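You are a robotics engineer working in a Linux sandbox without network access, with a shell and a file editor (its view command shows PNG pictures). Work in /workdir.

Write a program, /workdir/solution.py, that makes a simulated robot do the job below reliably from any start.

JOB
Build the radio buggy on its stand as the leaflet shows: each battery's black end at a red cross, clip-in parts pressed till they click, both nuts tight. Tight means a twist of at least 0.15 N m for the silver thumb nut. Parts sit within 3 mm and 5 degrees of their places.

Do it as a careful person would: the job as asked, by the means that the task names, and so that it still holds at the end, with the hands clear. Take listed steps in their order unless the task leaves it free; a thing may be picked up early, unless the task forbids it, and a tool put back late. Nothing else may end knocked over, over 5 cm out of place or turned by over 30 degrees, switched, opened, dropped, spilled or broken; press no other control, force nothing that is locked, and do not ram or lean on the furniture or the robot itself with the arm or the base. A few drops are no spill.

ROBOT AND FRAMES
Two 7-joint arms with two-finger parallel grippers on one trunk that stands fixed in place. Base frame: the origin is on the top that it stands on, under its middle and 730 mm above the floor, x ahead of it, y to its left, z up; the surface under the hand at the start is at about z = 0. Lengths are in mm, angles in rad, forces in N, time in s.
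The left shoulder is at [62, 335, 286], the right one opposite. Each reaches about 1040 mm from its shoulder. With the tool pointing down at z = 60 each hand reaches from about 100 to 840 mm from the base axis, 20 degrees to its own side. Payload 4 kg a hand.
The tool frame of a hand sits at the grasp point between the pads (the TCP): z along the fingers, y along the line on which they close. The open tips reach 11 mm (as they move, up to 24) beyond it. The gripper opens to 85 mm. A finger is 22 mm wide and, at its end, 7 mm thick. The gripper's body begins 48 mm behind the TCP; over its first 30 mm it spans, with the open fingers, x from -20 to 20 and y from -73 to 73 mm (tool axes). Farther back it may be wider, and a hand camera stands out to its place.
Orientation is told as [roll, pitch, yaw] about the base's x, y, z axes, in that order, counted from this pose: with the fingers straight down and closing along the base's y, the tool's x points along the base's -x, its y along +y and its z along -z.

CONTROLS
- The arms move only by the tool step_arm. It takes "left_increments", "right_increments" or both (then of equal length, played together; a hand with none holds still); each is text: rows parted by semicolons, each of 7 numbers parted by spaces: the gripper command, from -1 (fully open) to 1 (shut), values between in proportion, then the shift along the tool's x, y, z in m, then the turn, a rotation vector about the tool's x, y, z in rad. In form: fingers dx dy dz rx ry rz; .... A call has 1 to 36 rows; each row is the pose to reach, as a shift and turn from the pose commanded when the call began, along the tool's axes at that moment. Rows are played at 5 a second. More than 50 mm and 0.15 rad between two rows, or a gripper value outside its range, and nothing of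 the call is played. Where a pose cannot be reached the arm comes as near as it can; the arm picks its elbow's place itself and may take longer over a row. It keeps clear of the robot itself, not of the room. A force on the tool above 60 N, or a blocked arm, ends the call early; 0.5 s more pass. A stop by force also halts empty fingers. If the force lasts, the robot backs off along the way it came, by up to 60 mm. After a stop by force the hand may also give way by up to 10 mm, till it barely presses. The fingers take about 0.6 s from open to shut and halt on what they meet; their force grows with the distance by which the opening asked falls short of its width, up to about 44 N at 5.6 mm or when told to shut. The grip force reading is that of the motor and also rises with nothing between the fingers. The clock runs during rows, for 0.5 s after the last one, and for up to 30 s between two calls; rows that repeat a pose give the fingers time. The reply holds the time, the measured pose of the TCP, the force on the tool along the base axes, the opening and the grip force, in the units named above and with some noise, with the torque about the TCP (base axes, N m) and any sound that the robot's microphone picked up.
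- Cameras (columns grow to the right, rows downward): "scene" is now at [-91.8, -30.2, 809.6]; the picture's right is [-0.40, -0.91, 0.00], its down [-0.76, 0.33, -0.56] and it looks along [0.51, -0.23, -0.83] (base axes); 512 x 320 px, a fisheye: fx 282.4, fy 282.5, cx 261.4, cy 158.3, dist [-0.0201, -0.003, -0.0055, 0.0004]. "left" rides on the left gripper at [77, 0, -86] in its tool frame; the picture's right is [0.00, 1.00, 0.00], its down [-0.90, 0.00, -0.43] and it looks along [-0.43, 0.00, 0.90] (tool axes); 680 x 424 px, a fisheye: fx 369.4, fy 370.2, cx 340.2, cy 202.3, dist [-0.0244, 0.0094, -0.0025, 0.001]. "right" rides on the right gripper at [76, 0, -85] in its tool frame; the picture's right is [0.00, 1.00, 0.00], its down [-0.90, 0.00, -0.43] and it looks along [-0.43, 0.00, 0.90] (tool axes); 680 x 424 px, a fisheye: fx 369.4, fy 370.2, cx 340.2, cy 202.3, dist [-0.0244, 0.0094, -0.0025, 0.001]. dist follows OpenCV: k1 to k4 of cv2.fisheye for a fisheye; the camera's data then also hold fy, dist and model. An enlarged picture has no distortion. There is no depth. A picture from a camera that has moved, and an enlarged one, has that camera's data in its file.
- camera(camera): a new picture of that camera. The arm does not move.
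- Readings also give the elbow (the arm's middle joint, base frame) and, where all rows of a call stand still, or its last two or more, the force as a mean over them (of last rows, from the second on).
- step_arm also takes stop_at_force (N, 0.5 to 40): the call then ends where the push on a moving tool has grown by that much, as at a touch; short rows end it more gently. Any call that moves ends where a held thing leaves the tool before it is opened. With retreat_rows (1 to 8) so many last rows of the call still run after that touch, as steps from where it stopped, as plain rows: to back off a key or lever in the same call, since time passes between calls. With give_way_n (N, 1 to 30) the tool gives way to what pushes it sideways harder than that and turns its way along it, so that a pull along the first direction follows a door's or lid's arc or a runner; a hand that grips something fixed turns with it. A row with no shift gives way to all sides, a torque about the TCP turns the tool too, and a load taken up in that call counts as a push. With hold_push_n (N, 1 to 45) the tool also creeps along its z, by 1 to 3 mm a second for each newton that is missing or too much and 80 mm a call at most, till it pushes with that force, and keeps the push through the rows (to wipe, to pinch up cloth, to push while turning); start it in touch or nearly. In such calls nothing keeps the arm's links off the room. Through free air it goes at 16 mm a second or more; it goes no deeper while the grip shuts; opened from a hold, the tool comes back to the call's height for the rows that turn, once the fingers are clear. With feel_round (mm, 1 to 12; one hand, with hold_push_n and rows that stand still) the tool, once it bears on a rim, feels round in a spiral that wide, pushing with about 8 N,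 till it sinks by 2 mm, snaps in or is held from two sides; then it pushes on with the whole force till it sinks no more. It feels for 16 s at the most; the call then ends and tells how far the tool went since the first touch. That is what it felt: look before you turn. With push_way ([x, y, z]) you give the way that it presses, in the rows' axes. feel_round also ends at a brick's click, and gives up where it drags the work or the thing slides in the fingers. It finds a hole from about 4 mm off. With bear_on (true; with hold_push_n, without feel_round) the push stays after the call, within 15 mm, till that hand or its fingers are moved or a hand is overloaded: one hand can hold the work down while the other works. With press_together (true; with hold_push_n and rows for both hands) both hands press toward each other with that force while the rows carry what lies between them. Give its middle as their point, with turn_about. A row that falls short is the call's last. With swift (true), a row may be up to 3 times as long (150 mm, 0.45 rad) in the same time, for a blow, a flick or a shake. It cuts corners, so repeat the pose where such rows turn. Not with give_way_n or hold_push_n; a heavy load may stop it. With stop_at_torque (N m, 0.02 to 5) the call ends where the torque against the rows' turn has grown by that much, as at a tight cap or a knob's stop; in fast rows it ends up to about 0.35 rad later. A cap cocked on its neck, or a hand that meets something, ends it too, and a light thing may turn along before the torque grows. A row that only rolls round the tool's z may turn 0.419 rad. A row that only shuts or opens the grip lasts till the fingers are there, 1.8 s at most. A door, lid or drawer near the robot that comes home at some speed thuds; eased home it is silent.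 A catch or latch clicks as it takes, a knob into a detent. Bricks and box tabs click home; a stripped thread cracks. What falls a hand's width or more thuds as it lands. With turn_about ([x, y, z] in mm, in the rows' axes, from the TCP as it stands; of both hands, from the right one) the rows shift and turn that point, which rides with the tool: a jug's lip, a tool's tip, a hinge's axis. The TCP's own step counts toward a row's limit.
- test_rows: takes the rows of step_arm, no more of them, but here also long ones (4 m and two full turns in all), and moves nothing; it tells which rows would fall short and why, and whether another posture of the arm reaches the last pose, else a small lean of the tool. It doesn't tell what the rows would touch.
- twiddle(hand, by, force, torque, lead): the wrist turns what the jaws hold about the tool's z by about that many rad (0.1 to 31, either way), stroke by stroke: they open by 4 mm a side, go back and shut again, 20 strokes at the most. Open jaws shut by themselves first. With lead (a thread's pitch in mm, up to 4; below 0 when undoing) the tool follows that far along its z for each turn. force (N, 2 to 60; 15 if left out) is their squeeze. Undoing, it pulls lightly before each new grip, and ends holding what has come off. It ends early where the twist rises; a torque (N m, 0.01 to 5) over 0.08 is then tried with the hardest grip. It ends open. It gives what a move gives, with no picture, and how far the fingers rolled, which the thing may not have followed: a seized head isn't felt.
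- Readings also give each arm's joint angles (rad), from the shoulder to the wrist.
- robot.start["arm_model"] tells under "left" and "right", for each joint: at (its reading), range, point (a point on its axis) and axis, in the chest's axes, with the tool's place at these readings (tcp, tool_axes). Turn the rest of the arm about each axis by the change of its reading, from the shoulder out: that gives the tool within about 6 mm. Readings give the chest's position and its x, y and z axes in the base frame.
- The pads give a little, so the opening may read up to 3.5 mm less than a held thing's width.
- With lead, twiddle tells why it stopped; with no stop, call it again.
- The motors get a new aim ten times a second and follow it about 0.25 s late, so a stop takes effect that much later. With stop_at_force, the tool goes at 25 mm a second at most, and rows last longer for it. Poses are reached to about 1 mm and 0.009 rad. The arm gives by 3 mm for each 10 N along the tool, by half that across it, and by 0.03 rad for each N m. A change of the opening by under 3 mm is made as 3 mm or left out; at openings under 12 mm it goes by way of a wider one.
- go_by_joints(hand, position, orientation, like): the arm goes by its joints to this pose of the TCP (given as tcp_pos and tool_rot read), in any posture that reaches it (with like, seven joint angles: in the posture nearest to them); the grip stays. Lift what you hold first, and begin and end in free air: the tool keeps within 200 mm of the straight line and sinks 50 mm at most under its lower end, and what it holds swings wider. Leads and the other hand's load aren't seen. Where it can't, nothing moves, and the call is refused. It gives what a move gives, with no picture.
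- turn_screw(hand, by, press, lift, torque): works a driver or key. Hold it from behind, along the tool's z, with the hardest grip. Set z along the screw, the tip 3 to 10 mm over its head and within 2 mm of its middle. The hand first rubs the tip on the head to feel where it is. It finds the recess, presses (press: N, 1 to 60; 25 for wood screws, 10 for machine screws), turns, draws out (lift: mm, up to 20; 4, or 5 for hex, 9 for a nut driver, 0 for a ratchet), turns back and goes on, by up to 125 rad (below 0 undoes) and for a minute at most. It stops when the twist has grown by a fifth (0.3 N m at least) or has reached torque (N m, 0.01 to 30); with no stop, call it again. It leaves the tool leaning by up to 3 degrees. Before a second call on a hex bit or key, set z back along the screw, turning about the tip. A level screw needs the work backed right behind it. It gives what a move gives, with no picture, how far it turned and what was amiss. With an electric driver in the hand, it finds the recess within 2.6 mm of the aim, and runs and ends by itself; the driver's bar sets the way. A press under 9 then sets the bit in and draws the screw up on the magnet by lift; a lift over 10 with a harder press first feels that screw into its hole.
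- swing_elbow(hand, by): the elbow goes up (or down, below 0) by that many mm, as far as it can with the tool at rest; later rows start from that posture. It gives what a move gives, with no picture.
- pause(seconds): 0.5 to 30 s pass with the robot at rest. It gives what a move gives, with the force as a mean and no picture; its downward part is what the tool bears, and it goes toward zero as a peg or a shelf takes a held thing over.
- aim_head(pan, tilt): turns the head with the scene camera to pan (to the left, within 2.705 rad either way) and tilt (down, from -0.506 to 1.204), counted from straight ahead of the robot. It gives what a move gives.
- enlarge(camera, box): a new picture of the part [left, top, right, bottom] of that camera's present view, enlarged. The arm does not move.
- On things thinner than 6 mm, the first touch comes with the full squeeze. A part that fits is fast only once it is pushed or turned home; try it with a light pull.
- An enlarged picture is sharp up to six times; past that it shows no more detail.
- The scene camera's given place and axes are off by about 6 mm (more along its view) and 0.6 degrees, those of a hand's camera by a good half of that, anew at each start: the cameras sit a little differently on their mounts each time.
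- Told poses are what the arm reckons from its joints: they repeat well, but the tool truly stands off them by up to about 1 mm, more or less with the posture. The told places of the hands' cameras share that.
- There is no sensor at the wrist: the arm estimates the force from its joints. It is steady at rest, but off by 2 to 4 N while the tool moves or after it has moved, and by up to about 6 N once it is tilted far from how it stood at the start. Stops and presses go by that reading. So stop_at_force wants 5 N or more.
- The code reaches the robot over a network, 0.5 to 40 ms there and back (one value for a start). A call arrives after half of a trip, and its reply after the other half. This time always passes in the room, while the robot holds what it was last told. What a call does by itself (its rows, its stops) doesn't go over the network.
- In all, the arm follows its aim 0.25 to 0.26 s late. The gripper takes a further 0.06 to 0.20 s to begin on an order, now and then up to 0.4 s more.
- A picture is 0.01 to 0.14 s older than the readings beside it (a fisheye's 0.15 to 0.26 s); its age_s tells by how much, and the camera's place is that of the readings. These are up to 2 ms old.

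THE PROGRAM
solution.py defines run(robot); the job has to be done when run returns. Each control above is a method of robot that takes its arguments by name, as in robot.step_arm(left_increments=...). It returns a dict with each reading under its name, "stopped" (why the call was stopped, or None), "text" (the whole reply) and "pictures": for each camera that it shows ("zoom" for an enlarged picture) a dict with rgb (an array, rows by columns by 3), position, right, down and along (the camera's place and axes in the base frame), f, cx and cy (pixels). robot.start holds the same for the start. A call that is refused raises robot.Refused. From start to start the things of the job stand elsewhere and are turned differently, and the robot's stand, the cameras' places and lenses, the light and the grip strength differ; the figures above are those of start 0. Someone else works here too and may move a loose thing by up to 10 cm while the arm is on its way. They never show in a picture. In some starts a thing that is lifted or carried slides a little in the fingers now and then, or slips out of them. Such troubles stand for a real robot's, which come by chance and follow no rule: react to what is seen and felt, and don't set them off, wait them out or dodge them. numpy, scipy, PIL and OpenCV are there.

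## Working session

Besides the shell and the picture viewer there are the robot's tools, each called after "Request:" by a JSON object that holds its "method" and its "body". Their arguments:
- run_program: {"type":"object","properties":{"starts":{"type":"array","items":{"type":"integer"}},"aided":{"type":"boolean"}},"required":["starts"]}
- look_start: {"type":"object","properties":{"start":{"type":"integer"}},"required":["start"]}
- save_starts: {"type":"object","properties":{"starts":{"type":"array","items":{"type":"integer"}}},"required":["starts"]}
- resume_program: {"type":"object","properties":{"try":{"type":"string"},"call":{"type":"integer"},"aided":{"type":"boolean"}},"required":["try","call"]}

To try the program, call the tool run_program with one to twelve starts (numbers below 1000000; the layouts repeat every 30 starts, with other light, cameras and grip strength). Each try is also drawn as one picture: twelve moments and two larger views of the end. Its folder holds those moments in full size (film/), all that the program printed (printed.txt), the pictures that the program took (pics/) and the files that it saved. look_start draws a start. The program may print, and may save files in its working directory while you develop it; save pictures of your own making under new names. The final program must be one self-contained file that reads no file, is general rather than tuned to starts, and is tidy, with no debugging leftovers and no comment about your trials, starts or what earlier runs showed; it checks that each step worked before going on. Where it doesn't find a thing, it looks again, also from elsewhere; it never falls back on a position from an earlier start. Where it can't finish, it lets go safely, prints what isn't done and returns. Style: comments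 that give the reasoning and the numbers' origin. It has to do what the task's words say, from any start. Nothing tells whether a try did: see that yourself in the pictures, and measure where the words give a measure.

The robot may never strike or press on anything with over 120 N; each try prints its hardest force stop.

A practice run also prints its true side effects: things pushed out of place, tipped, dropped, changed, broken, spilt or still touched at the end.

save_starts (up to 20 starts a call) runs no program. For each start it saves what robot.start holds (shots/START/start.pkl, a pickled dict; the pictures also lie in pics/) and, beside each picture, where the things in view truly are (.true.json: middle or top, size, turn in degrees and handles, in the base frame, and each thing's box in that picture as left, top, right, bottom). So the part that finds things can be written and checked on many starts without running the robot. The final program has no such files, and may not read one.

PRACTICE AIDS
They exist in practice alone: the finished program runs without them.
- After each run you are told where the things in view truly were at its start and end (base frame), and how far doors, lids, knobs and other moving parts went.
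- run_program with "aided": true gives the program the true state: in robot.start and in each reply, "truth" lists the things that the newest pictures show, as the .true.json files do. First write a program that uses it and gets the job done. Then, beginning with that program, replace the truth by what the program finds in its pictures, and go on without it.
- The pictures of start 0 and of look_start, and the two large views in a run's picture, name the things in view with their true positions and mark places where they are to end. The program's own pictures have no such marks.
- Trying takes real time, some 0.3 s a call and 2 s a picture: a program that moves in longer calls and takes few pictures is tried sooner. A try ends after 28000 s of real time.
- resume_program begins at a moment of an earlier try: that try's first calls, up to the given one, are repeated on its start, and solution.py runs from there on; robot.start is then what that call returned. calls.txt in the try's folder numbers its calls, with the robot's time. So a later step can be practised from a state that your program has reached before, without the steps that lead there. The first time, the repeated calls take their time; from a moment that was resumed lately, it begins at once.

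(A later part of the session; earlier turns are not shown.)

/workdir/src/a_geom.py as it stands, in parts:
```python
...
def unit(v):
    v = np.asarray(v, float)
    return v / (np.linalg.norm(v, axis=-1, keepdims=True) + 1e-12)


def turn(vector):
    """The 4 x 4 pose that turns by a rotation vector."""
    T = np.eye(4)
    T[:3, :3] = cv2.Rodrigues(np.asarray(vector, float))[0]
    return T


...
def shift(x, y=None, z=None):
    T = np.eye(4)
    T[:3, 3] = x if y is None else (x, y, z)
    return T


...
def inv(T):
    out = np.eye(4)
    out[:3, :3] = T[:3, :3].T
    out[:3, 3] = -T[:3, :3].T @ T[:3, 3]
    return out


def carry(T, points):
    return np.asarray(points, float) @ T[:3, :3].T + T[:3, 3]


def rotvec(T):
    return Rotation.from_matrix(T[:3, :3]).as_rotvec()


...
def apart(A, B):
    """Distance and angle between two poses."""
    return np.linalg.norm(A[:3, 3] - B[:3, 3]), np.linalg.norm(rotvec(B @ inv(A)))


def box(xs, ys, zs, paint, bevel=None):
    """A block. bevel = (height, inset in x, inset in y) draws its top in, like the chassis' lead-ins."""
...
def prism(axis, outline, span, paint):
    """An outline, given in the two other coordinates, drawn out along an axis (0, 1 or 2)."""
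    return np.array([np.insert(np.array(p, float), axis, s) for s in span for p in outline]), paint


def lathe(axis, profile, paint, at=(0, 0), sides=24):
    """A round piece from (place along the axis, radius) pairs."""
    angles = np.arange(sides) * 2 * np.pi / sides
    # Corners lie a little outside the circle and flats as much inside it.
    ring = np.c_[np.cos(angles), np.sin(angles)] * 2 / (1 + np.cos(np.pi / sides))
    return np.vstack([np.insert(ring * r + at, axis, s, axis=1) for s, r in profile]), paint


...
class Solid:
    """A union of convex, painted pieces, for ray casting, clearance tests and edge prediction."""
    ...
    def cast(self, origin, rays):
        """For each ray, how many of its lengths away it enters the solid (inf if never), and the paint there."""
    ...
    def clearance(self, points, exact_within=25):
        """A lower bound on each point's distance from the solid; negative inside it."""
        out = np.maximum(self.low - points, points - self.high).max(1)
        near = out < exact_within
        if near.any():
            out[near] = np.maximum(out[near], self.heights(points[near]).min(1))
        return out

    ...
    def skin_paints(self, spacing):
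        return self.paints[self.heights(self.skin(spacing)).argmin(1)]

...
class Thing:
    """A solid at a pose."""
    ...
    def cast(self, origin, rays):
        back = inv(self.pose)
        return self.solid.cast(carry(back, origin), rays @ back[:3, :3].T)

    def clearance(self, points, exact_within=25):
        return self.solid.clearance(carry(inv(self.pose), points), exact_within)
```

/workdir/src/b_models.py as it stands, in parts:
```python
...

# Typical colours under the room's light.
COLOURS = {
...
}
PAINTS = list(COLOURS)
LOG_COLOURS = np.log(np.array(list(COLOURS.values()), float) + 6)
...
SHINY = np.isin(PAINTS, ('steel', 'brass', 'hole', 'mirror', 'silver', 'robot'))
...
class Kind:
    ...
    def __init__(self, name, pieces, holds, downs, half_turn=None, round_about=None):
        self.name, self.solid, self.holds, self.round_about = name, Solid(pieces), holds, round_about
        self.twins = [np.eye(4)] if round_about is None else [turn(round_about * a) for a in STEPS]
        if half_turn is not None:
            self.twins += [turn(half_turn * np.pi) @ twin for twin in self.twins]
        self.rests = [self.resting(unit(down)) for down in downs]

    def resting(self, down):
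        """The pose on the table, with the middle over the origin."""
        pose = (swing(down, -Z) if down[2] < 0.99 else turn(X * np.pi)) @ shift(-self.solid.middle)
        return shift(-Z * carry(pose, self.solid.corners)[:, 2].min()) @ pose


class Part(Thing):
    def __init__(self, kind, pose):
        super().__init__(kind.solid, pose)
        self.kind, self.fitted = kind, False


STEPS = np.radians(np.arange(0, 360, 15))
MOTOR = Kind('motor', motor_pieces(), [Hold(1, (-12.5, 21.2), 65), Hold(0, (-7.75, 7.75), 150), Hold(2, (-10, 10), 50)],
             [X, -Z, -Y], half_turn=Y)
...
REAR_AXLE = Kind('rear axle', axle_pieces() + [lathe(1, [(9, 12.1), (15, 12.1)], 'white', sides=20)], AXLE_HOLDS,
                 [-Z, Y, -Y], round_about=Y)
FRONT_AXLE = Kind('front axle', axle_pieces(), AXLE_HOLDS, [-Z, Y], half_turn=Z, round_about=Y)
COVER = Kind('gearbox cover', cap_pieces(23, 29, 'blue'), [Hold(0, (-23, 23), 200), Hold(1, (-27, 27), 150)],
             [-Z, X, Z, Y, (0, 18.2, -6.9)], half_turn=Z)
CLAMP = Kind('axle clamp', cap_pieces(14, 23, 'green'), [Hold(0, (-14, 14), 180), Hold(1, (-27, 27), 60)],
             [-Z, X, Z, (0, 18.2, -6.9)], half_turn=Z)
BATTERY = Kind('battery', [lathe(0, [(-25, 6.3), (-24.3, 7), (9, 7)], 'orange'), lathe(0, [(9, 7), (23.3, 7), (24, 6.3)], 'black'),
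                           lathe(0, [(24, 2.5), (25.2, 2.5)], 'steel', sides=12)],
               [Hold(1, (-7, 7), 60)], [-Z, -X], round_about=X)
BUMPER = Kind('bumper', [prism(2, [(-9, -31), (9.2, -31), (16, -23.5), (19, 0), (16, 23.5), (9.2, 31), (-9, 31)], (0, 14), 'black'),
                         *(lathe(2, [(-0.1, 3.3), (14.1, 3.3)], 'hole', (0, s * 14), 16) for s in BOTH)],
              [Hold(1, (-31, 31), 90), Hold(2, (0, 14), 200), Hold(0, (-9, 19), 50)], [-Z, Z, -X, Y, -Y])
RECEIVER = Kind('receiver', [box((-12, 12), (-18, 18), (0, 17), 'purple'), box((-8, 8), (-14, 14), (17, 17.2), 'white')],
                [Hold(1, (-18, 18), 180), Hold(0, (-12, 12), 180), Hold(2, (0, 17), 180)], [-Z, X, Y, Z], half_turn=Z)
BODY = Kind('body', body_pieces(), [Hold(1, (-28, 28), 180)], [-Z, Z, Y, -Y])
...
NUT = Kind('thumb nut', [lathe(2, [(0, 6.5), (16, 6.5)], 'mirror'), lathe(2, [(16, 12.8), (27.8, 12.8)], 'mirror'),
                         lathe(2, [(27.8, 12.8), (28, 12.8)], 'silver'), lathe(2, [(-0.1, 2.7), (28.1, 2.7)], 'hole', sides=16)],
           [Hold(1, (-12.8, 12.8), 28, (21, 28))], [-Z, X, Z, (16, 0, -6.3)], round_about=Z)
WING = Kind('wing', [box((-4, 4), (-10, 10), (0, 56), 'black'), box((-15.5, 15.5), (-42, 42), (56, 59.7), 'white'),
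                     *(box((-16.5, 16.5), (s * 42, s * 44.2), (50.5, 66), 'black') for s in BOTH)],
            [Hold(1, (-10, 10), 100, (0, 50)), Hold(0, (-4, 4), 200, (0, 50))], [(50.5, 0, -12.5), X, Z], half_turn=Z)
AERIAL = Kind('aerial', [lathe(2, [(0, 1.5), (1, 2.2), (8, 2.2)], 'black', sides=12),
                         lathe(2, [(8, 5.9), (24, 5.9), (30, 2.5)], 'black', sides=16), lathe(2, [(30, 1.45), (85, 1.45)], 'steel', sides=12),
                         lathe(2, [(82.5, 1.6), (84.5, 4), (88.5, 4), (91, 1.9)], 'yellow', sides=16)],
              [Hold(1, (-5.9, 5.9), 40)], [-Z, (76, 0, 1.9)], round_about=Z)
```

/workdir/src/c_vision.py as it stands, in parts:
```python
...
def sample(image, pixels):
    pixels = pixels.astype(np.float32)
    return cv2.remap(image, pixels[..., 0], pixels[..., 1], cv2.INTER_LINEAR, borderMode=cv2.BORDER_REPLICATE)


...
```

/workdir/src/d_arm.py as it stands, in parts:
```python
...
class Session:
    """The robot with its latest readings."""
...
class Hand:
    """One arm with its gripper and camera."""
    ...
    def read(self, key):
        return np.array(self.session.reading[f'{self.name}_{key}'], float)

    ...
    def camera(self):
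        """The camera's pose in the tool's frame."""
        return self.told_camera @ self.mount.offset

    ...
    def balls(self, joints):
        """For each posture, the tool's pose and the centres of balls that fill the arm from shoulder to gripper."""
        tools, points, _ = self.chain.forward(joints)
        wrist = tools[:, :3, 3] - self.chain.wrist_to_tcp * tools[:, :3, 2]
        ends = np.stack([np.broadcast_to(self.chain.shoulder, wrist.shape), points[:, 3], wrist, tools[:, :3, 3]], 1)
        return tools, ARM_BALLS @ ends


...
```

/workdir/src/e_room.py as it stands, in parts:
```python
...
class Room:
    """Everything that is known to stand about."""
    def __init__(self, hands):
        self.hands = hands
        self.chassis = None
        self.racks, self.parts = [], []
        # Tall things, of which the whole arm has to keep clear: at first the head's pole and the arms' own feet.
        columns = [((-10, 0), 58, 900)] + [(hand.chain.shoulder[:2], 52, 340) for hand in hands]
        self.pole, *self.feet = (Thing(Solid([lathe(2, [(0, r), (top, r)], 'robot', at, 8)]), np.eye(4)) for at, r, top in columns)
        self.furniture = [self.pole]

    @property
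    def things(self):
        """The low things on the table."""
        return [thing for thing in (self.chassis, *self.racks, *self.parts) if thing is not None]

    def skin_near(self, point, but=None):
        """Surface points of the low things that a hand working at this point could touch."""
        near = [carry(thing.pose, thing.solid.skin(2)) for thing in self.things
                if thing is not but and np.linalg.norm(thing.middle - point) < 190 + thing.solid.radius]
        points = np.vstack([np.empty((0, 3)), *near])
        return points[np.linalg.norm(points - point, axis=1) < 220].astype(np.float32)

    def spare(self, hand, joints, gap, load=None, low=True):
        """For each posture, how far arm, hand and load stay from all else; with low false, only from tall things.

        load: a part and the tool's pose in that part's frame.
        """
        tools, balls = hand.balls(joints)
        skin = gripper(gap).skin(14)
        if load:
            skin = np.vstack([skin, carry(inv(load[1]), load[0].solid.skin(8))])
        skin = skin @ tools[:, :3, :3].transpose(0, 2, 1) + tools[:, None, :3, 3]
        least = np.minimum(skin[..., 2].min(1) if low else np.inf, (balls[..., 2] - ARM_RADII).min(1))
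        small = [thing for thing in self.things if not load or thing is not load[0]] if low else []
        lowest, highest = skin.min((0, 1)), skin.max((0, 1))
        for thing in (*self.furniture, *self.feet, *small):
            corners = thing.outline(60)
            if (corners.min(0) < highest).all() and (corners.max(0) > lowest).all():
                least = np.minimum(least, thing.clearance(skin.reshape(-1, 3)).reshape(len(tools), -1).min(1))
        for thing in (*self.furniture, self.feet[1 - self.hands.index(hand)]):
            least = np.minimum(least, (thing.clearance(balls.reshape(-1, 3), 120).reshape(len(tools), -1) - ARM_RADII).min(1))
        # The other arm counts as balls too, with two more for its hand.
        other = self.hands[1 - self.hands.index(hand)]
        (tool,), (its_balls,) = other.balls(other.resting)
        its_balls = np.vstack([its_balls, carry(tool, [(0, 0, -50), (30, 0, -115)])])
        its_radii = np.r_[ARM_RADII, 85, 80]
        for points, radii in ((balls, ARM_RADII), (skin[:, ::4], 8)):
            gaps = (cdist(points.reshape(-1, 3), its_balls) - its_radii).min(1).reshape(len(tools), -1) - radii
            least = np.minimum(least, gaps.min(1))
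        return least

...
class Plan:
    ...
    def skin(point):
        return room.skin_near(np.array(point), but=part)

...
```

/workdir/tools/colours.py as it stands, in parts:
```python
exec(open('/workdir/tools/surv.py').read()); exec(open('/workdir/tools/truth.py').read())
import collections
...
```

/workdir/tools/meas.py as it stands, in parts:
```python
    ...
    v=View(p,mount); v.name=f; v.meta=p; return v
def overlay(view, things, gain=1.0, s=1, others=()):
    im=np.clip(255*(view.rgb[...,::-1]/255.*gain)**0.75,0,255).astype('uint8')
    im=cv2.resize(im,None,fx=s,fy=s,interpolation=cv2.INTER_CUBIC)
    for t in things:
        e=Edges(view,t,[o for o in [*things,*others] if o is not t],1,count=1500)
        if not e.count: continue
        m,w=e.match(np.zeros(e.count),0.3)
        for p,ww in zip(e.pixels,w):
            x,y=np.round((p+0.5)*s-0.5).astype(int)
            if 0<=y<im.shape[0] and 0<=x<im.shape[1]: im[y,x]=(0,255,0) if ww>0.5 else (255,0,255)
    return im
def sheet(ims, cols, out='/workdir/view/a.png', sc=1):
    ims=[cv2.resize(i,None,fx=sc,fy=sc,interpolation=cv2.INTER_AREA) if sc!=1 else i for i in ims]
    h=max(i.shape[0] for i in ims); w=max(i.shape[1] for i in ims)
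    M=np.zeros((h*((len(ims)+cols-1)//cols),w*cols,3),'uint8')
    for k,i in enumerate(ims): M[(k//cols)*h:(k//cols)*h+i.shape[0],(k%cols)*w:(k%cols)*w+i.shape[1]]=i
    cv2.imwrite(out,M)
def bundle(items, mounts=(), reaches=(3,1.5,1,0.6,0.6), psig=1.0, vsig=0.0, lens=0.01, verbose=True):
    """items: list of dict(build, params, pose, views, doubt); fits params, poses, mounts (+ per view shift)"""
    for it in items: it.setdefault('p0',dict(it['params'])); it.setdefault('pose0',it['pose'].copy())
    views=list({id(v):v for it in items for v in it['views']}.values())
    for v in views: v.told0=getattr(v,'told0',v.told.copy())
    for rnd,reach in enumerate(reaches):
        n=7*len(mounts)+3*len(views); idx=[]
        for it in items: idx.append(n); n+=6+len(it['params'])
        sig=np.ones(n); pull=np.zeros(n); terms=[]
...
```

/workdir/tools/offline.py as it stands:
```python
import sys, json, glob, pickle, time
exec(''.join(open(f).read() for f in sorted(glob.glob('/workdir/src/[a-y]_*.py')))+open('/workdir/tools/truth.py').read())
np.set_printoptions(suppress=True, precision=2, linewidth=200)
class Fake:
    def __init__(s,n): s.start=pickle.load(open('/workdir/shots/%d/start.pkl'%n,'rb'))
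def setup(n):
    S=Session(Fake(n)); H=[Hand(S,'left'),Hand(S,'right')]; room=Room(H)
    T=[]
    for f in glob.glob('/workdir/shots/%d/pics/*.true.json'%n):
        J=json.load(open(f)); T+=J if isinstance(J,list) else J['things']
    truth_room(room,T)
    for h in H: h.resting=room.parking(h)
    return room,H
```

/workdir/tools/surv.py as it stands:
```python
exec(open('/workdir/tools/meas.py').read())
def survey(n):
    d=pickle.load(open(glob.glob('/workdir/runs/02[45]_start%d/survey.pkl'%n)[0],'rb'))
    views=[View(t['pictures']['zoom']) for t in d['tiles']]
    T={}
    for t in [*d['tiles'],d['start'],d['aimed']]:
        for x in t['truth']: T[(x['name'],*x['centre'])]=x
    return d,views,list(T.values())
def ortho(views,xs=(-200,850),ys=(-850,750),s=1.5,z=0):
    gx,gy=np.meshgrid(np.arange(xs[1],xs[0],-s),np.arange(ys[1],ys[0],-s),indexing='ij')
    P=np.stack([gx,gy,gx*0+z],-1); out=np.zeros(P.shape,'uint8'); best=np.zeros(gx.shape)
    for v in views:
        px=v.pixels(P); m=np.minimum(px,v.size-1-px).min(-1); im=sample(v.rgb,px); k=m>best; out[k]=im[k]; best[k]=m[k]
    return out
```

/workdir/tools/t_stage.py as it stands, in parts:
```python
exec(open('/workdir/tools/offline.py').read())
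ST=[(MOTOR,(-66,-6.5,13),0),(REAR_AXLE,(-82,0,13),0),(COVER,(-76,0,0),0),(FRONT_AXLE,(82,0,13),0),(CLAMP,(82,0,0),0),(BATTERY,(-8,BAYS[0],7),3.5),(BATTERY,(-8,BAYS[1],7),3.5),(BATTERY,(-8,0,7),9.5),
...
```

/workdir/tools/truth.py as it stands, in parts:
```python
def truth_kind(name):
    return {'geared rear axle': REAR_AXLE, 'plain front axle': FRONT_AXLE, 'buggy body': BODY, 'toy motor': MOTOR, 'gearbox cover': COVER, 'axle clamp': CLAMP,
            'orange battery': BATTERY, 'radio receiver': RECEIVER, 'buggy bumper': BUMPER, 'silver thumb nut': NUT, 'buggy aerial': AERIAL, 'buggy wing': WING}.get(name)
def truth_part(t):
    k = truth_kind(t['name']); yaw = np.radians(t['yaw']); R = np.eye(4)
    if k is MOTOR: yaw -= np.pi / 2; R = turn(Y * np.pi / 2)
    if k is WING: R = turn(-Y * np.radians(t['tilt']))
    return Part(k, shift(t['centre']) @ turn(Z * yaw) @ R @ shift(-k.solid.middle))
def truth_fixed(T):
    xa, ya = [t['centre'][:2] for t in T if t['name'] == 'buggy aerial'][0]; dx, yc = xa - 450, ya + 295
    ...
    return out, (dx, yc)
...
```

```bash
cd /workdir && python3 - <<'E'
s=open('/workdir/src/b_models.py').read()
old=s[s.index("# Typical colours"):s.index("PAINTS = list")]
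new='''# Typical colours, with the light's colour cast taken out.
COLOURS = {
    'table': (151, 139, 101), 'mat': (84, 119, 96), 'wood': (120, 89, 55), 'grey': (127, 128, 130),
    'blue': (44, 80, 138), 'green': (57, 117, 64), 'purple': (81, 57, 93), 'red': (181, 61, 52),
    'orange': (178, 94, 34), 'yellow': (113, 89, 20), 'black': (44, 43, 43), 'white': (188, 186, 179),
    'paper': (164, 160, 151), 'steel': (107, 105, 100), 'brass': (107, 85, 33), 'silver': (161, 159, 154),
    'mirror': (116, 107, 77), 'hole': (19, 19, 18), 'robot': (31, 31, 30),
}
'''
s=s.replace(old,new)
s=s.replace('''        self.rests = [self.resting(unit(down)) for down in downs]
''','''        self.rests = [self.resting(unit(down)) for down in downs]
        self.lyings = [pose for rest in self.rests for pose in self.turned(rest)]
''')
s=s.replace('''        return shift(-Z * carry(pose, self.solid.corners)[:, 2].min()) @ pose
''','''        return shift(-Z * carry(pose, self.solid.corners)[:, 2].min()) @ pose

    def turned(self, rest):
        """A resting pose turned round the vertical in steps, until it looks the same again."""
        twins = rest[:3, :3] @ np.array(self.twins)[:, :3, :3]
        poses = [turn(Z * yaw) @ rest for yaw in STEPS]
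        return [rest, *itertools.takewhile(lambda pose: np.abs(twins - pose[:3, :3]).max((1, 2)).min() > 0.05, poses[1:])]
''')
open('/workdir/src/b_models.py','w').write(s)
s=open('/workdir/src/e_room.py').read()
old=s[s.index("        # Tall things, of which"):s.index("    @property\n    def things")]
new='''        # Tall things, of which the whole arm has to keep clear: at first only the head's pole, which leans back.
        pole = [lathe(2, [(0, 54), (30, 54)], 'robot', sides=12), box((-45, 62), (-30, 30), (0, 150), 'robot'),
                prism(1, [(35, 130), (-45, 130), (-215, 640), (-140, 640)], (-28, 28), 'robot')]
        self.furniture = [Thing(Solid(pole), np.eye(4))]
        self.feet = [Thing(Solid([lathe(2, [(0, 52), (340, 52)], 'robot', hand.chain.shoulder[:2], 12)]), np.eye(4)) for hand in hands]

'''
s=s.replace(old,new)
s=s.replace('''    def spare(self, hand, joints''','''    def hidden(self, eye, points):
        """Which of the points the robot or the furniture hides from an eye."""
        rays, hidden = points - eye, np.zeros(len(points), bool)
        things = [*self.furniture, *self.feet]
        for hand in self.hands:
            own = np.linalg.norm(carry(hand.pose, hand.camera[:3, 3]) - eye) < 20
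            things.append(Thing((jaws if own else gripper)(round(hand.gap)), hand.pose))
            for centre, radius in zip(hand.balls(hand.joints)[1][0], ARM_RADII):
                nearest = (rays @ (centre - eye) / (rays ** 2).sum(1)).clip(0, 1)
                hidden |= np.linalg.norm(eye + nearest[:, None] * rays - centre, axis=1) < radius
        for thing in things:
            hidden |= thing.cast(eye, rays)[0] < 1
        return hidden

    def spare(self, hand, joints''')
open('/workdir/src/e_room.py','w').write(s)
E
cat > src/f_find.py <<'E'


# ---------------------------------------------------------------- finding things

def tones(log):
    """Brightness and two measures of hue, from log colours."""
    return np.stack([log.mean(-1), log[..., 0] - log[..., 1], log[..., 1] - log[..., 2]], -1)


TONES = tones(LOG_COLOURS).astype(np.float32)
TABLE, MAT = PAINTS.index('table'), PAINTS.index('mat')


def likeness(tone, paint):
    """From 0 to 1, how much each tone looks like the paint (one for all, or one each).

    Gloss and shade change a hue's strength far more than its kind, and shadows darken more than highlights brighten.
    """
    mean = TONES[paint]
    bright, a, b = np.moveaxis(tone - mean, -1, 0)
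    strength = np.linalg.norm(mean[..., 1:], axis=-1) + 1e-6
    along, across = (a * mean[..., 1] + b * mean[..., 2]) / strength, (a * mean[..., 2] - b * mean[..., 1]) / strength
    hue = (along / (0.05 + 0.18 * strength)) ** 2 + (across / (0.04 + 0.05 * strength)) ** 2
    shade = (bright / np.where(SHINY[paint], 0.65, np.where(bright > 0, 0.4, 0.6))) ** 2
    return np.exp(-0.5 * (hue + np.minimum(shade, 5))).astype(np.float32)


def odds(likely, unlikely):
    """From -1 to 1, how much better one likeness is than another."""
    return np.log((likely + 0.05) / (unlikely + 0.05)) / 3


class TopView:
    """Pictures from one place, laid out in square cells on the table's plane."""

    def __init__(self, views, low, high, step):
        self.views, self.eye, self.low, self.step = views, views[0].pose[:3, 3], np.array(low[:2], float), step
        self.points = np.stack(np.meshgrid(*(np.arange(a, b, step) for a, b in zip(low[:2], high)), [0], indexing='ij'), -1)[:, :, 0]
        rgb, inside = np.ones(self.points.shape, np.float32), np.zeros(self.points.shape[:2])
        for view in views:
            pixels = view.pixels(self.points)
            depth = np.minimum(pixels, view.size - 1 - pixels).min(-1)
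            better = depth > inside
            rgb[better], inside[better] = np.exp(sample(view.log, pixels)[better]) - 6, depth[better]
        self.seen = inside > 0
        # The table is the white card: the commonest colour that is yellowish under any of the room's lights.
        tone = tones(np.log(rgb[self.seen] + 6))
        wooden = rgb[self.seen][(tone[:, 2] > 0.12) & (np.abs(tone[:, 1] - 0.08) < 0.18)]
        if len(wooden) > 500:
            grey = wooden.mean(1, keepdims=True)
            rgb *= (COLOURS['table'] / np.median(wooden / grey, axis=0) / np.percentile(grey, 60)).astype(np.float32)
        self.tone = tones(np.log(rgb + 6))
        self.bare = np.maximum(likeness(self.tone, TABLE), likeness(self.tone, MAT))
        self.ground, self.likeness = self.bare.copy(), functools.cache(lambda paint: likeness(self.tone, paint))

    def mask(self, room):
        """Leaves out what robot and furniture hide, with a few millimetres to spare."""
        coarse = self.points[2::5, 2::5]
        hidden = room.hidden(self.eye, coarse.reshape(-1, 3)).reshape(coarse.shape[:2])
        hidden = cv2.resize(cv2.dilate(hidden.astype(np.uint8), np.ones((2, 2))), self.seen.shape[::-1])
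        self.seen &= hidden == 0

    def cells(self, points):
        """The cells in line with the points and the eye."""
        spread = self.eye[2] / np.maximum(self.eye[2] - points[..., 2:], 0.2 * self.eye[2])
        return np.round((self.eye[:2] + (points[..., :2] - self.eye[:2]) * spread - self.low) / self.step).astype(int)

    def lifted(self, point, z):
        """The point of the same line of sight at another height."""
        return self.eye + (point - self.eye) * (self.eye[2] - z) / (self.eye[2] - point[2])

    def stencil(self, thing):
        """The thing drawn in cells: its first cell, and from there on its paint in each, or -1."""
        spacing = round(0.6 * self.step, 1)
        points = carry(thing.pose, thing.solid.skin(spacing))
        order = np.argsort(points[:, 2])        # along a line of sight, the highest point is the nearest
        cells = self.cells(points[order])
        first = cells.min(0)
        paints = np.full(cells.max(0) - first + 1, -1, np.int8)
        paints[tuple((cells - first).T)] = thing.solid.skin_paints(spacing)[order]
        return first, paints

    def covered(self, thing):
        """The seen cells that the thing covers, its paint in each, and what share of it they are."""
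        first, paints = self.stencil(thing)
        cells = np.argwhere(paints >= 0) + first
        paints = paints[paints >= 0]
        shown = self.shows_cells(cells)
        return tuple(cells[shown].T), paints[shown], shown.mean()

    def shows_cells(self, cells):
        within = ((cells >= 0) & (cells < self.seen.shape)).all(-1)
        return within & self.seen[tuple((cells * within[..., None]).T)]

    def explain(self, thing):
        """Makes a known thing part of the background, so that nothing else is seen in it."""
        cells, paints, _ = self.covered(thing)
        for paint in np.unique(paints):
            area = np.zeros(self.seen.shape, np.uint8)
            area[cells] = paints == paint
            area = cv2.dilate(area, np.ones((5, 5))) > 0
            self.ground[area] = np.maximum(self.ground[area], self.likeness(paint)[area])

    def judge(self, thing):
        """The area in mm2 that speaks for the thing, that as a share of what a clear sight of it gives, and the share in sight."""
        cells, paints, share = self.covered(thing)
        score = odds(likeness(self.tone[cells], paints), self.ground[cells]).sum()
        clear = odds(0.6, likeness(TONES[paints], TABLE)).clip(0).sum()
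        return score * self.step ** 2, score / (clear + 1), share

    def evidence(self, paint, first, shape):
        """For a block of cells, how much each speaks for the paint; nothing where it is not seen."""
        out = np.zeros(shape, np.float32)
        low, high = np.clip([first, first + shape], 0, self.seen.shape)
        block = np.s_[low[0]:high[0], low[1]:high[1]]
        if (high > low).all():
            a, b = low - first, high - first
            out[a[0]:b[0], a[1]:b[1]] = odds(self.likeness(paint)[block], self.ground[block]) * self.seen[block]
        return out

    def spots(self, solid, least):
        """The middles of unexplained patches in the solid's colours, of at least this area, the largest first."""
        whole = np.zeros(2, int), self.seen.shape
        best = np.max([self.evidence(paint, *whole) for paint in set(solid.paints)], axis=0)
        reach = int(0.8 * solid.radius / self.step)
        area = cv2.boxFilter(cv2.medianBlur(best.clip(0), 3), -1, (2 * reach + 1,) * 2, normalize=False, borderType=cv2.BORDER_CONSTANT)
        area = cv2.GaussianBlur(area, (0, 0), reach / 3) * self.step ** 2
        peaks = (area >= cv2.dilate(area, np.ones((reach + 1,) * 2))) & (area > least)
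        return self.points[peaks][np.argsort(-area[peaks])][:10]

    def slid(self, solid, pose, reach):
        """The best place for the solid within reach of the pose, at that height and turn; with its score."""
        first, paints = self.stencil(Thing(solid, pose))
        border = int(reach / self.step) + 1
        scores = sum(cv2.matchTemplate(self.evidence(paint, first - border, np.add(paints.shape, 2 * border)),
                                       (paints == paint).astype(np.float32), cv2.TM_CCORR) for paint in np.unique(paints)[1:])
        move = (np.array(np.unravel_index(scores.argmax(), scores.shape)) - border) * self.step
        return scores.max(), shift(*move * (1 - carry(pose, solid.middle)[2] / self.eye[2]), 0) @ pose

    def match(self, solid, lyings, spot, level=0, keep=1):
        """The likeliest few poses for the solid near the spot, lying on a surface of this height."""
        found = []
        for lying in lyings:
            middle = carry(lying, solid.middle)
            at = self.lifted(spot, level + middle[2]) - middle
            found.append(self.slid(solid, shift(at) @ lying, 0.6 * solid.radius + 6))
        found.sort(key=lambda item: -item[0])
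        chosen = []
        for _, pose in found[:4 * keep]:
            if len(chosen) < keep and all(apart(pose, other)[1] > 0.4 for other in chosen):
                middle = shift(carry(pose, solid.middle))
                turns = (middle @ turn(Z * yaw) @ inv(middle) @ pose for yaw in ((0, -0.05, 0.05, -0.1, 0.1) if len(lyings) > 1 else (0,)))
                chosen.append(max((self.slid(solid, near, 4 * self.step) for near in turns), key=lambda item: item[0])[1])
        return chosen

    def best_view(self, thing):
        def inside(view):
            pixel = view.pixels(thing.middle)
            return np.minimum(pixel, view.size - pixel).min()
        return max(self.views, key=inside)
E
cat > tools/t_find.py <<'E'
exec(open('/workdir/tools/offline.py').read())
src=open('/workdir/tools/surv.py').read(); exec(src[src.index('def survey'):]); src=open('/workdir/tools/meas.py').read(); exec(src[src.index('def overlay'):src.index('def bundle')])
def show(top,things,f='/workdir/view/a.png'):
    t=top.tone; g=t[...,0]-(t[...,1]-t[...,2])/3
    im=np.clip(np.exp(np.stack([g-t[...,2],g,g+t[...,1]],-1))*1.2,0,255); im[~top.seen]*=0.4
    im=im.astype('uint8')
    for th in things:
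        c,p,_=top.covered(th); m=np.zeros(top.seen.shape,'uint8'); m[c]=1; m=cv2.morphologyEx(m,cv2.MORPH_CLOSE,np.ones((3,3)))
        im[(cv2.dilate(m,np.ones((3,3)))-m)>0]=(255,255,0)
    im=im[::-1,::-1].copy()
    if f: cv2.imwrite(f,im)
    return im
def start(n):
    S=Session(Fake(n)); H=[Hand(S,'left'),Hand(S,'right')]; return Room(H)
E
cat > /tmp/t.py <<'E'
exec(open('/workdir/tools/t_find.py').read())
ims=[]
for n in (17,4):
    d,V,T=survey(n); room=start(n); t=time.time()
    top=TopView(V,(-200,-850),(850,800),1.5); print(time.time()-t); top.mask(room); print(time.time()-t)
    im=show(top,[],None); b=(top.bare*255).astype('uint8')[::-1,::-1]
    ims+= [im,np.dstack([b]*3)]
sheet(ims,2,sc=0.8)
print({k.name:len(k.lyings) for k in (MOTOR,REAR_AXLE,FRONT_AXLE,COVER,CLAMP,BATTERY,BUMPER,RECEIVER,BODY,NUT,WING,AERIAL)})
E
python3 /tmp/t.py
```

```text
1.2764379978179932
1.4067094326019287
1.2581539154052734
1.3824758529663086
{'motor': 60, 'rear axle': 26, 'front axle': 13, 'gearbox cover': 96, 'axle clamp': 72, 'battery': 25, 'bumper': 120, 'receiver': 72, 'body': 96, 'thumb nut': 50, 'wing': 60, 'aerial': 25}
```

View /workdir/view/a.png

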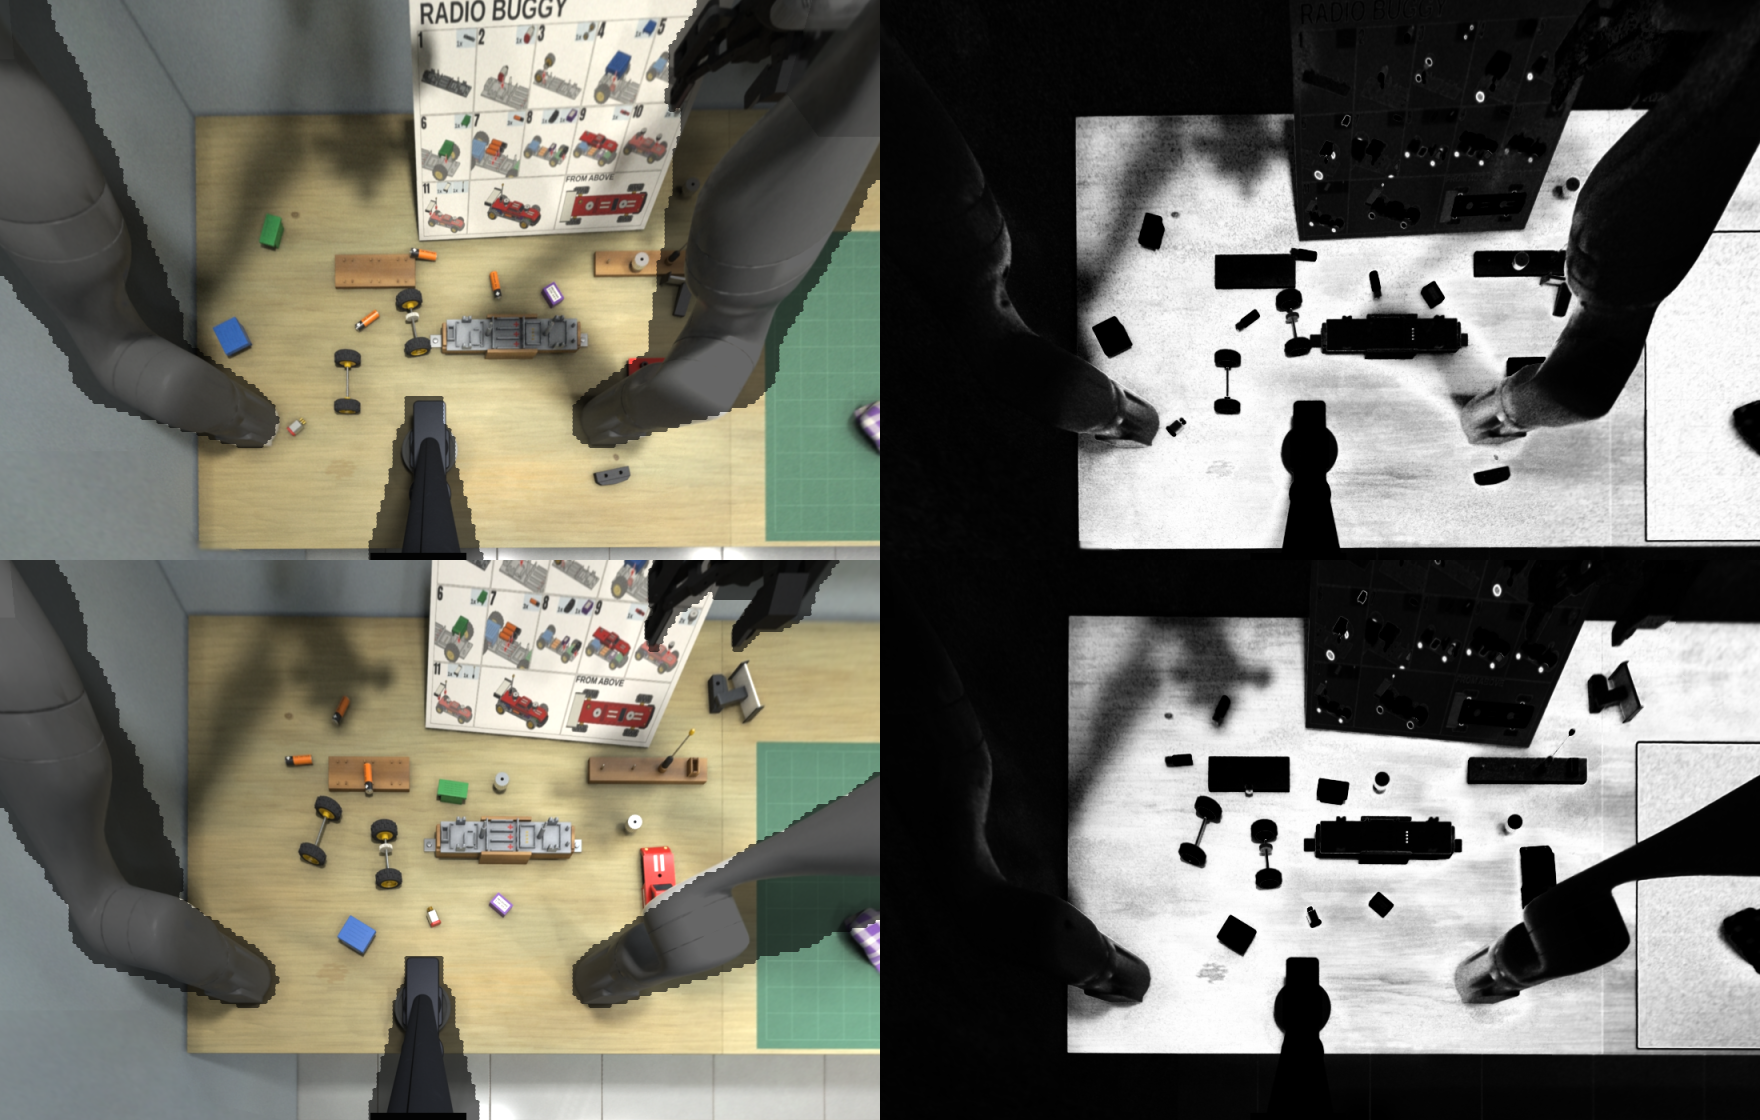

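```bash
cd /workdir && python3 - <<'E'
s=open('/workdir/src/e_room.py').read()
s=s.replace('''        self.feet = [Thing(Solid([lathe(2, [(0, 52), (340, 52)], 'robot', hand.chain.shoulder[:2], 12)]), np.eye(4)) for hand in hands]
''','''        foot = Solid([lathe(2, [(0, 50), (240, 50)], 'robot', sides=12), lathe(2, [(200, 50), (240, 70), (340, 70)], 'robot', sides=12)])
        self.feet = [Thing(foot, shift(*hand.chain.shoulder[:2], 0)) for hand in hands]
        self.table = None       # its near right and far left corners
''')
s=s.replace('''    def skin_near(''','''    def level(self, point):
        """The height of what a part lies on whose middle is over this point: a rack's board, the chassis or the table."""
        if self.chassis.clearance(np.array([[*point[:2], DECK - 2]]))[0] < 0:
            return DECK + 6
        return 10 if any(rack.clearance(np.array([[*point[:2], 5]]))[0] < 0 for rack in self.racks) else 0

    def skin_near(''')
open('/workdir/src/e_room.py','w').write(s)
s=open('/workdir/src/f_find.py').read()
s=s.replace('''        hidden = cv2.resize(cv2.dilate(hidden.astype(np.uint8), np.ones((2, 2))), self.seen.shape[::-1])
        self.seen &= hidden == 0
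''','''        self.seen &= cv2.resize(cv2.dilate(hidden.astype(np.uint8), np.ones((3, 3))), self.seen.shape[::-1]) == 0
        if room.table is not None:
            self.seen &= ((self.points[..., :2] > room.table[0] + 6) & (self.points[..., :2] < room.table[1] - 6)).all(-1)
''').replace("what robot and furniture hide, with","what robot and furniture hide and what is off the table, with")
s+='''

def find_room(room, views):
    """Finds table, walls, leaflet, chassis and racks in the head's pictures; tells whether it found the chassis."""
    top = TopView(views, (-300, -900), (900, 900), 3)
    top.mask(room)
    bare = top.points[cv2.morphologyEx((top.bare * top.seen > 0.5).astype(np.uint8), cv2.MORPH_OPEN, np.ones((9, 9))) > 0, :2]
    room.table = bare.min(0), bare.max(0)
    top.mask(room)

    def best(top, solid, yaws, height):
        lyings = [shift(height * Z) @ turn(Z * yaw) for yaw in yaws]
        spots = top.spots(solid, 1500)[:4]
        found = [Thing(solid, top.match(solid, lyings, spot)[0]) for spot in spots]
        thing = max(found, key=lambda thing: top.judge(thing)[0], default=None)
        if thing is None or top.judge(thing)[1] < 0.4:
            return None
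        fit([top.best_view(thing)], thing, [], (5, 5, 0.05, 0.0005, 0.0005, 0.03), (2 * top.step, top.step, 1.5))
        return thing

    # The leaflet faces the robot. Its pictures must not be taken for parts, so it comes first.
    coarse = TopView(views, *room.table, 8)
    coarse.mask(room)
    leaflet = best(coarse, LEAFLET, np.arange(-0.8, 0.81, 0.2), 0)
    if leaflet is not None:
        room.furniture.append(leaflet)
        top.mask(room)
    room.chassis = best(top, CHASSIS, STEPS, DECK)
    if room.chassis is None:
        return False
    top.explain(room.chassis)
    for solid in (BATTERY_RACK, AERIAL_RACK):
        rack = best(top, solid, STEPS, 0)
        if rack is not None:
            room.racks.append(rack)
            top.explain(rack)
    # The table stands in a corner. To the right of the work a window sill juts 65 mm out of the back wall.
    (_, right), (back, left) = room.table
    room.furniture += [Thing(Solid([box(*spans, 'robot')]), np.eye(4)) for spans in (
        ((-400, 1000), (left, left + 300), (0, 1200)), ((back, back + 300), (-1200, 1200), (0, 1200)),
        ((back - 65, back + 300), (-1200, room.chassis.middle[1] - 200), (165, 275)))]
    return True


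def find_parts(top, room, wanted):
    """Parts of the wanted kinds in the view. The clearest match is taken first, and nothing else is seen in its place."""
    wanted, matches, found = list(wanted), [], []
    for kind in set(wanted):
        for spot in top.spots(kind.solid, 100):
            level = room.level(top.lifted(spot, 15))
            matches += [Part(kind, pose) for pose in top.match(kind.solid, kind.lyings, spot, level)]
    while matches:
        judged = [(*top.judge(part), part) for part in matches if part.kind in wanted]
        judged = [(score, part) for score, quality, share, part in judged if quality > 0.3 and share > 0.2]
        if not judged:
            break
        best = max(judged, key=lambda item: item[0])[1]
        best.info = top.judge(best)
        matches = [part for _, part in judged if part is not best]
        wanted.remove(best.kind)
        top.explain(best)
        found.append(best)
    return found
'''
open('/workdir/src/f_find.py','w').write(s)
E
cat > /tmp/t.py <<'E'
exec(open('/workdir/tools/t_find.py').read())
KIT=[s.kind for s in LEAFLET_STEPS]
for n in map(int,sys.argv[1:]):
    d,V,T=survey(n); room=start(n); t=time.time()
    ok=find_room(room,V); fixed,(dx,yc)=truth_fixed(T); off=(room.chassis.pose-fixed[0].pose)[:3,3]
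    def err(a,b): return '(%.0f %.0f %.0f°)'%(*(a.pose-b.pose)[:2,3]-off[:2],np.degrees(rotvec(a.pose@inv(b.pose))[2]))
    print(n,ok,'off',off[:2].round(),'table',np.array(room.table[1])-off[:2]-(dx,yc),*[err(a,b) for a,b in zip([room.chassis,*room.racks,room.furniture[1]],fixed)],'%.0fs'%(time.time()-t),end=' ')
    top=TopView(V,*room.table,1.5); top.mask(room)
    for th in room.things: top.explain(th)
    F=find_parts(top,room,KIT); print('%.0fs'%(time.time()-t))
    P=[truth_part(t) for t in T if truth_kind(t['name'])]; used=[]; line=''
    for p in F:
        q=min([q for q in P if q.kind is p.kind],key=lambda q:np.linalg.norm(q.middle-p.middle)); e=np.linalg.norm(p.middle-q.middle-off)
        a=np.degrees(min(apart(p.pose@w,q.pose)[1] for w in p.kind.twins))
        if e<25: used.append(q)
        if e>6 or a>12 or p.info[1]<0.6: line+=' %s%s e%.0f a%.0f s%.0f q%.2f v%.1f;'%('FALSE ' if e>=25 else '',p.kind.name,e,a,*p.info)
    print('   ',line,' MISSING',[(q.kind.name,round(top.covered(q)[2],1)) for q in P if q not in used])
    show(top,room.things+F,'/workdir/view/f%d.png'%n)
E
cp /tmp/t.py tools/t_head.py; python3 tools/t_head.py 0 4 17
```

```text
Traceback (most recent call last):
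  File "/workdir/tools/t_head.py", line 5, in <module>
    ok=find_room(room,V); fixed,(dx,yc)=truth_fixed(T); off=(room.chassis.pose-fixed[0].pose)[:3,3]
  File "<string>", line 1425, in find_room
  File "<string>", line 1406, in best
  File "<string>", line 1378, in match
  File "<string>", line 1369, in slid
AttributeError: 'int' object has no attribute 'argmax'
```

```bash
cd /workdir && sed -i 's/for paint in np.unique(paints)\[1:\])/for paint in np.unique(paints[paints >= 0]))/' src/f_find.py && python3 tools/t_head.py 0 4 17
```

```text
0 True off [-13.   6.] table [723.71 576.33] (0 0 -0°) (-2 -6 -0°) (-3 69 180°) (-3 -5 -0°) 3s 23s
     gearbox cover e10 a0 s2538 q0.88 v1.0; front axle e8 a1 s1461 q0.48 v1.0; rear axle e6 a1 s1398 q0.46 v1.0; axle clamp e12 a2 s1266 q0.58 v1.0; bumper e9 a179 s891 q0.52 v1.0; body e18 a172 s801 q0.35 v0.2; FALSE receiver e648 a84 s642 q0.43 v1.0; battery e10 a3 s366 q0.45 v1.0; battery e5 a0 s359 q0.46 v1.0; battery e9 a1 s300 q0.39 v1.0; FALSE thumb nut e227 a2 s290 q0.65 v1.0; FALSE motor e701 a163 s245 q0.36 v1.0;  MISSING [('motor', np.float64(1.0)), ('receiver', np.float64(1.0)), ('thumb nut', np.float64(1.0)), ('aerial', np.float64(1.0)), ('wing', np.float64(1.0))]
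4 True off [3. 7.] table [738.03 589.92] (0 0 -0°) (1 -2 -0°) (-2 67 180°) 1s 15s
     FALSE front axle e127 a25 s1875 q0.58 v1.0; FALSE rear axle e127 a24 s1364 q0.39 v1.0; bumper e15 a111 s1070 q0.46 v1.0; FALSE receiver e709 a7 s614 q0.41 v1.0; battery e1 a1 s498 q0.59 v1.0; battery e2 a2 s340 q0.44 v1.0; battery e4 a2 s329 q0.39 v1.0; FALSE motor e130 a172 s241 q0.43 v1.0;  MISSING [('rear axle', np.float64(1.0)), ('front axle', np.float64(1.0)), ('motor', np.float64(1.0)), ('receiver', np.float64(1.0)), ('aerial', np.float64(1.0)), ('wing', np.float64(1.0))]
17 True off [-0. -4.] table [730.08 582.77] (0 0 0°) (-3 -3 1°) (2 67 -180°) (18 -3 -3°) 1s 13s
     gearbox cover e7 a1 s2588 q0.89 v1.0; FALSE front axle e162 a13 s1644 q0.55 v1.0; FALSE rear axle e161 a170 s1115 q0.38 v1.0; FALSE wing e467 a165 s812 q0.60 v0.5; FALSE bumper e26 a109 s729 q0.76 v1.0; FALSE receiver e637 a90 s728 q0.48 v1.0; battery e6 a7 s386 q0.49 v1.0; battery e0 a1 s359 q0.47 v1.0; FALSE thumb nut e165 a1 s266 q0.62 v1.0; thumb nut e2 a1 s140 q0.32 v1.0;  MISSING [('rear axle', np.float64(1.0)), ('front axle', np.float64(1.0)), ('body', np.float64(0.0)), ('motor', np.float64(1.0)), ('battery', np.float64(1.0)), ('receiver', np.float64(1.0)), ('bumper', np.float64(1.0)), ('thumb nut', np.float64(0.0)), ('aerial', np.float64(0.0)), ('wing', np.float64(0.0))]
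```

```bash
cd /workdir && cat > /tmp/t.py <<'E'
exec(open('/workdir/tools/t_find.py').read())
n=4
d,V,T=survey(n); room=start(n); find_room(room,V)
top=TopView(V,(80,-620),(640,280),1.5); top.mask(room)
ims=[show(top,[],None)]
for p in ('black','orange','purple','steel','yellow'):
    e=top.evidence(PAINTS.index(p),np.zeros(2,int),top.seen.shape)[::-1,::-1]; ims.append(np.dstack([(127+127*e).astype('uint8')]*3))
P=[truth_part(t) for t in T if truth_kind(t['name'])]
for p in P: 
    p.pose=shift(3,7,0)@p.pose; c,pa,_=top.covered(p); print(p.kind.name,np.array(top.judge(p)),{PAINTS[k]:(int((pa==k).sum()),np.median(top.tone[c][pa==k]-TONES[k],axis=0).round(2).tolist()) for k in np.unique(pa)})
    f,st=top.stencil(p)
    im=ims[0][::-1,::-1]; im[c]=np.array(list(COLOURS.values()))[pa][:,::-1]
sheet(ims,2,sc=1.3)
E
python3 /tmp/t.py
```

```text
rear axle [1735.26    0.5     1.  ] {'yellow': (325, [-0.25, 0.009999999776482582, 0.0]), 'black': (1272, [-0.10000000149011612, -0.0, 0.019999999552965164]), 'white': (189, [-0.5699999928474426, 0.029999999329447746, 0.11999999731779099]), 'steel': (102, [-0.28999999165534973, -0.0, 0.07000000029802322])}
front axle [1550.75    0.48    1.  ] {'yellow': (291, [-0.46000000834465027, -0.019999999552965164, -0.3700000047683716]), 'black': (1302, [-0.1899999976158142, -0.0, 0.029999999329447746]), 'steel': (147, [-0.20999999344348907, 0.019999999552965164, 0.10000000149011612])}
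body [2305.03    0.61    0.32] {'red': (1703, [0.27000001072883606, -0.12999999523162842, -0.07999999821186066]), 'black': (35, [0.2800000011920929, 0.6700000166893005, -0.03999999910593033]), 'white': (234, [0.23000000417232513, 0.14000000059604645, -0.03999999910593033]), 'hole': (13, [1.0800000429153442, 0.8999999761581421, 0.03999999910593033])}
motor [124.95   0.22   1.  ] {'red': (97, [-0.009999999776482582, -0.38999998569488525, 0.12999999523162842]), 'steel': (205, [0.6399999856948853, 0.0, -0.019999999552965164]), 'brass': (42, [0.03999999910593033, -0.009999999776482582, -0.10999999940395355])}
gearbox cover [1652.07    0.61    1.  ] {'blue': (1408, [0.25, 0.18000000715255737, 0.07000000029802322])}
axle clamp [1540.33    0.76    1.  ] {'green': (1052, [0.12999999523162842, 0.009999999776482582, -0.009999999776482582])}
battery [465.4    0.55   1.  ] {'orange': (319, [-0.1899999976158142, -0.0, -0.10999999940395355]), 'black': (126, [-0.07000000029802322, 0.029999999329447746, 0.17000000178813934]), 'steel': (1, [-0.11999999731779099, 0.05999999865889549, 0.25])}
battery [258.56   0.31   1.  ] {'orange': (278, [-0.6499999761581421, -0.019999999552965164, -0.17000000178813934]), 'black': (154, [0.029999999329447746, 0.029999999329447746, 0.1899999976158142]), 'steel': (11, [-0.7200000286102295, 0.07000000029802322, 0.27000001072883606])}
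battery [421.63   0.54   1.  ] {'orange': (254, [-0.05000000074505806, 0.009999999776482582, -0.05999999865889549]), 'black': (142, [0.10999999940395355, 0.05000000074505806, 0.15000000596046448]), 'steel': (12, [-0.3100000023841858, 0.07999999821186066, 0.23000000417232513])}
receiver [584.49   0.57   1.  ] {'purple': (327, [0.3799999952316284, -0.07999999821186066, 0.1599999964237213]), 'white': (244, [0.10999999940395355, 0.0, -0.019999999552965164])}
bumper [557.41   0.26   0.99] {'black': (1109, [0.1899999976158142, -0.009999999776482582, 0.07000000029802322]), 'hole': (46, [0.9200000166893005, -0.029999999329447746, -0.05999999865889549])}
thumb nut [336.56   0.78   1.  ] {'silver': (249, [-0.03999999910593033, -0.029999999329447746, -0.029999999329447746]), 'mirror': (136, [0.009999999776482582, -0.009999999776482582, -0.009999999776482582]), 'hole': (16, [1.2899999618530273, -0.019999999552965164, -0.029999999329447746])}
thumb nut [337.31   0.78   1.  ] {'silver': (253, [0.4399999976158142, -0.029999999329447746, -0.05000000074505806]), 'mirror': (148, [-0.09000000357627869, 0.009999999776482582, -0.0]), 'hole': (14, [1.7200000286102295, -0.009999999776482582, -0.05999999865889549])}
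aerial [-339.62   -0.56    1.  ] {'yellow': (62, [0.6700000166893005, -0.10000000149011612, -0.800000011920929]), 'black': (170, [-0.3400000035762787, 0.07999999821186066, 0.23999999463558197]), 'steel': (116, [-0.09000000357627869, 0.05999999865889549, 0.27000001072883606])}
wing [-596.49   -0.16    0.97] {'black': (875, [0.5600000023841858, 0.009999999776482582, 0.09000000357627869]), 'white': (1227, [-1.1399999856948853, 0.0, 0.03999999910593033])}
```

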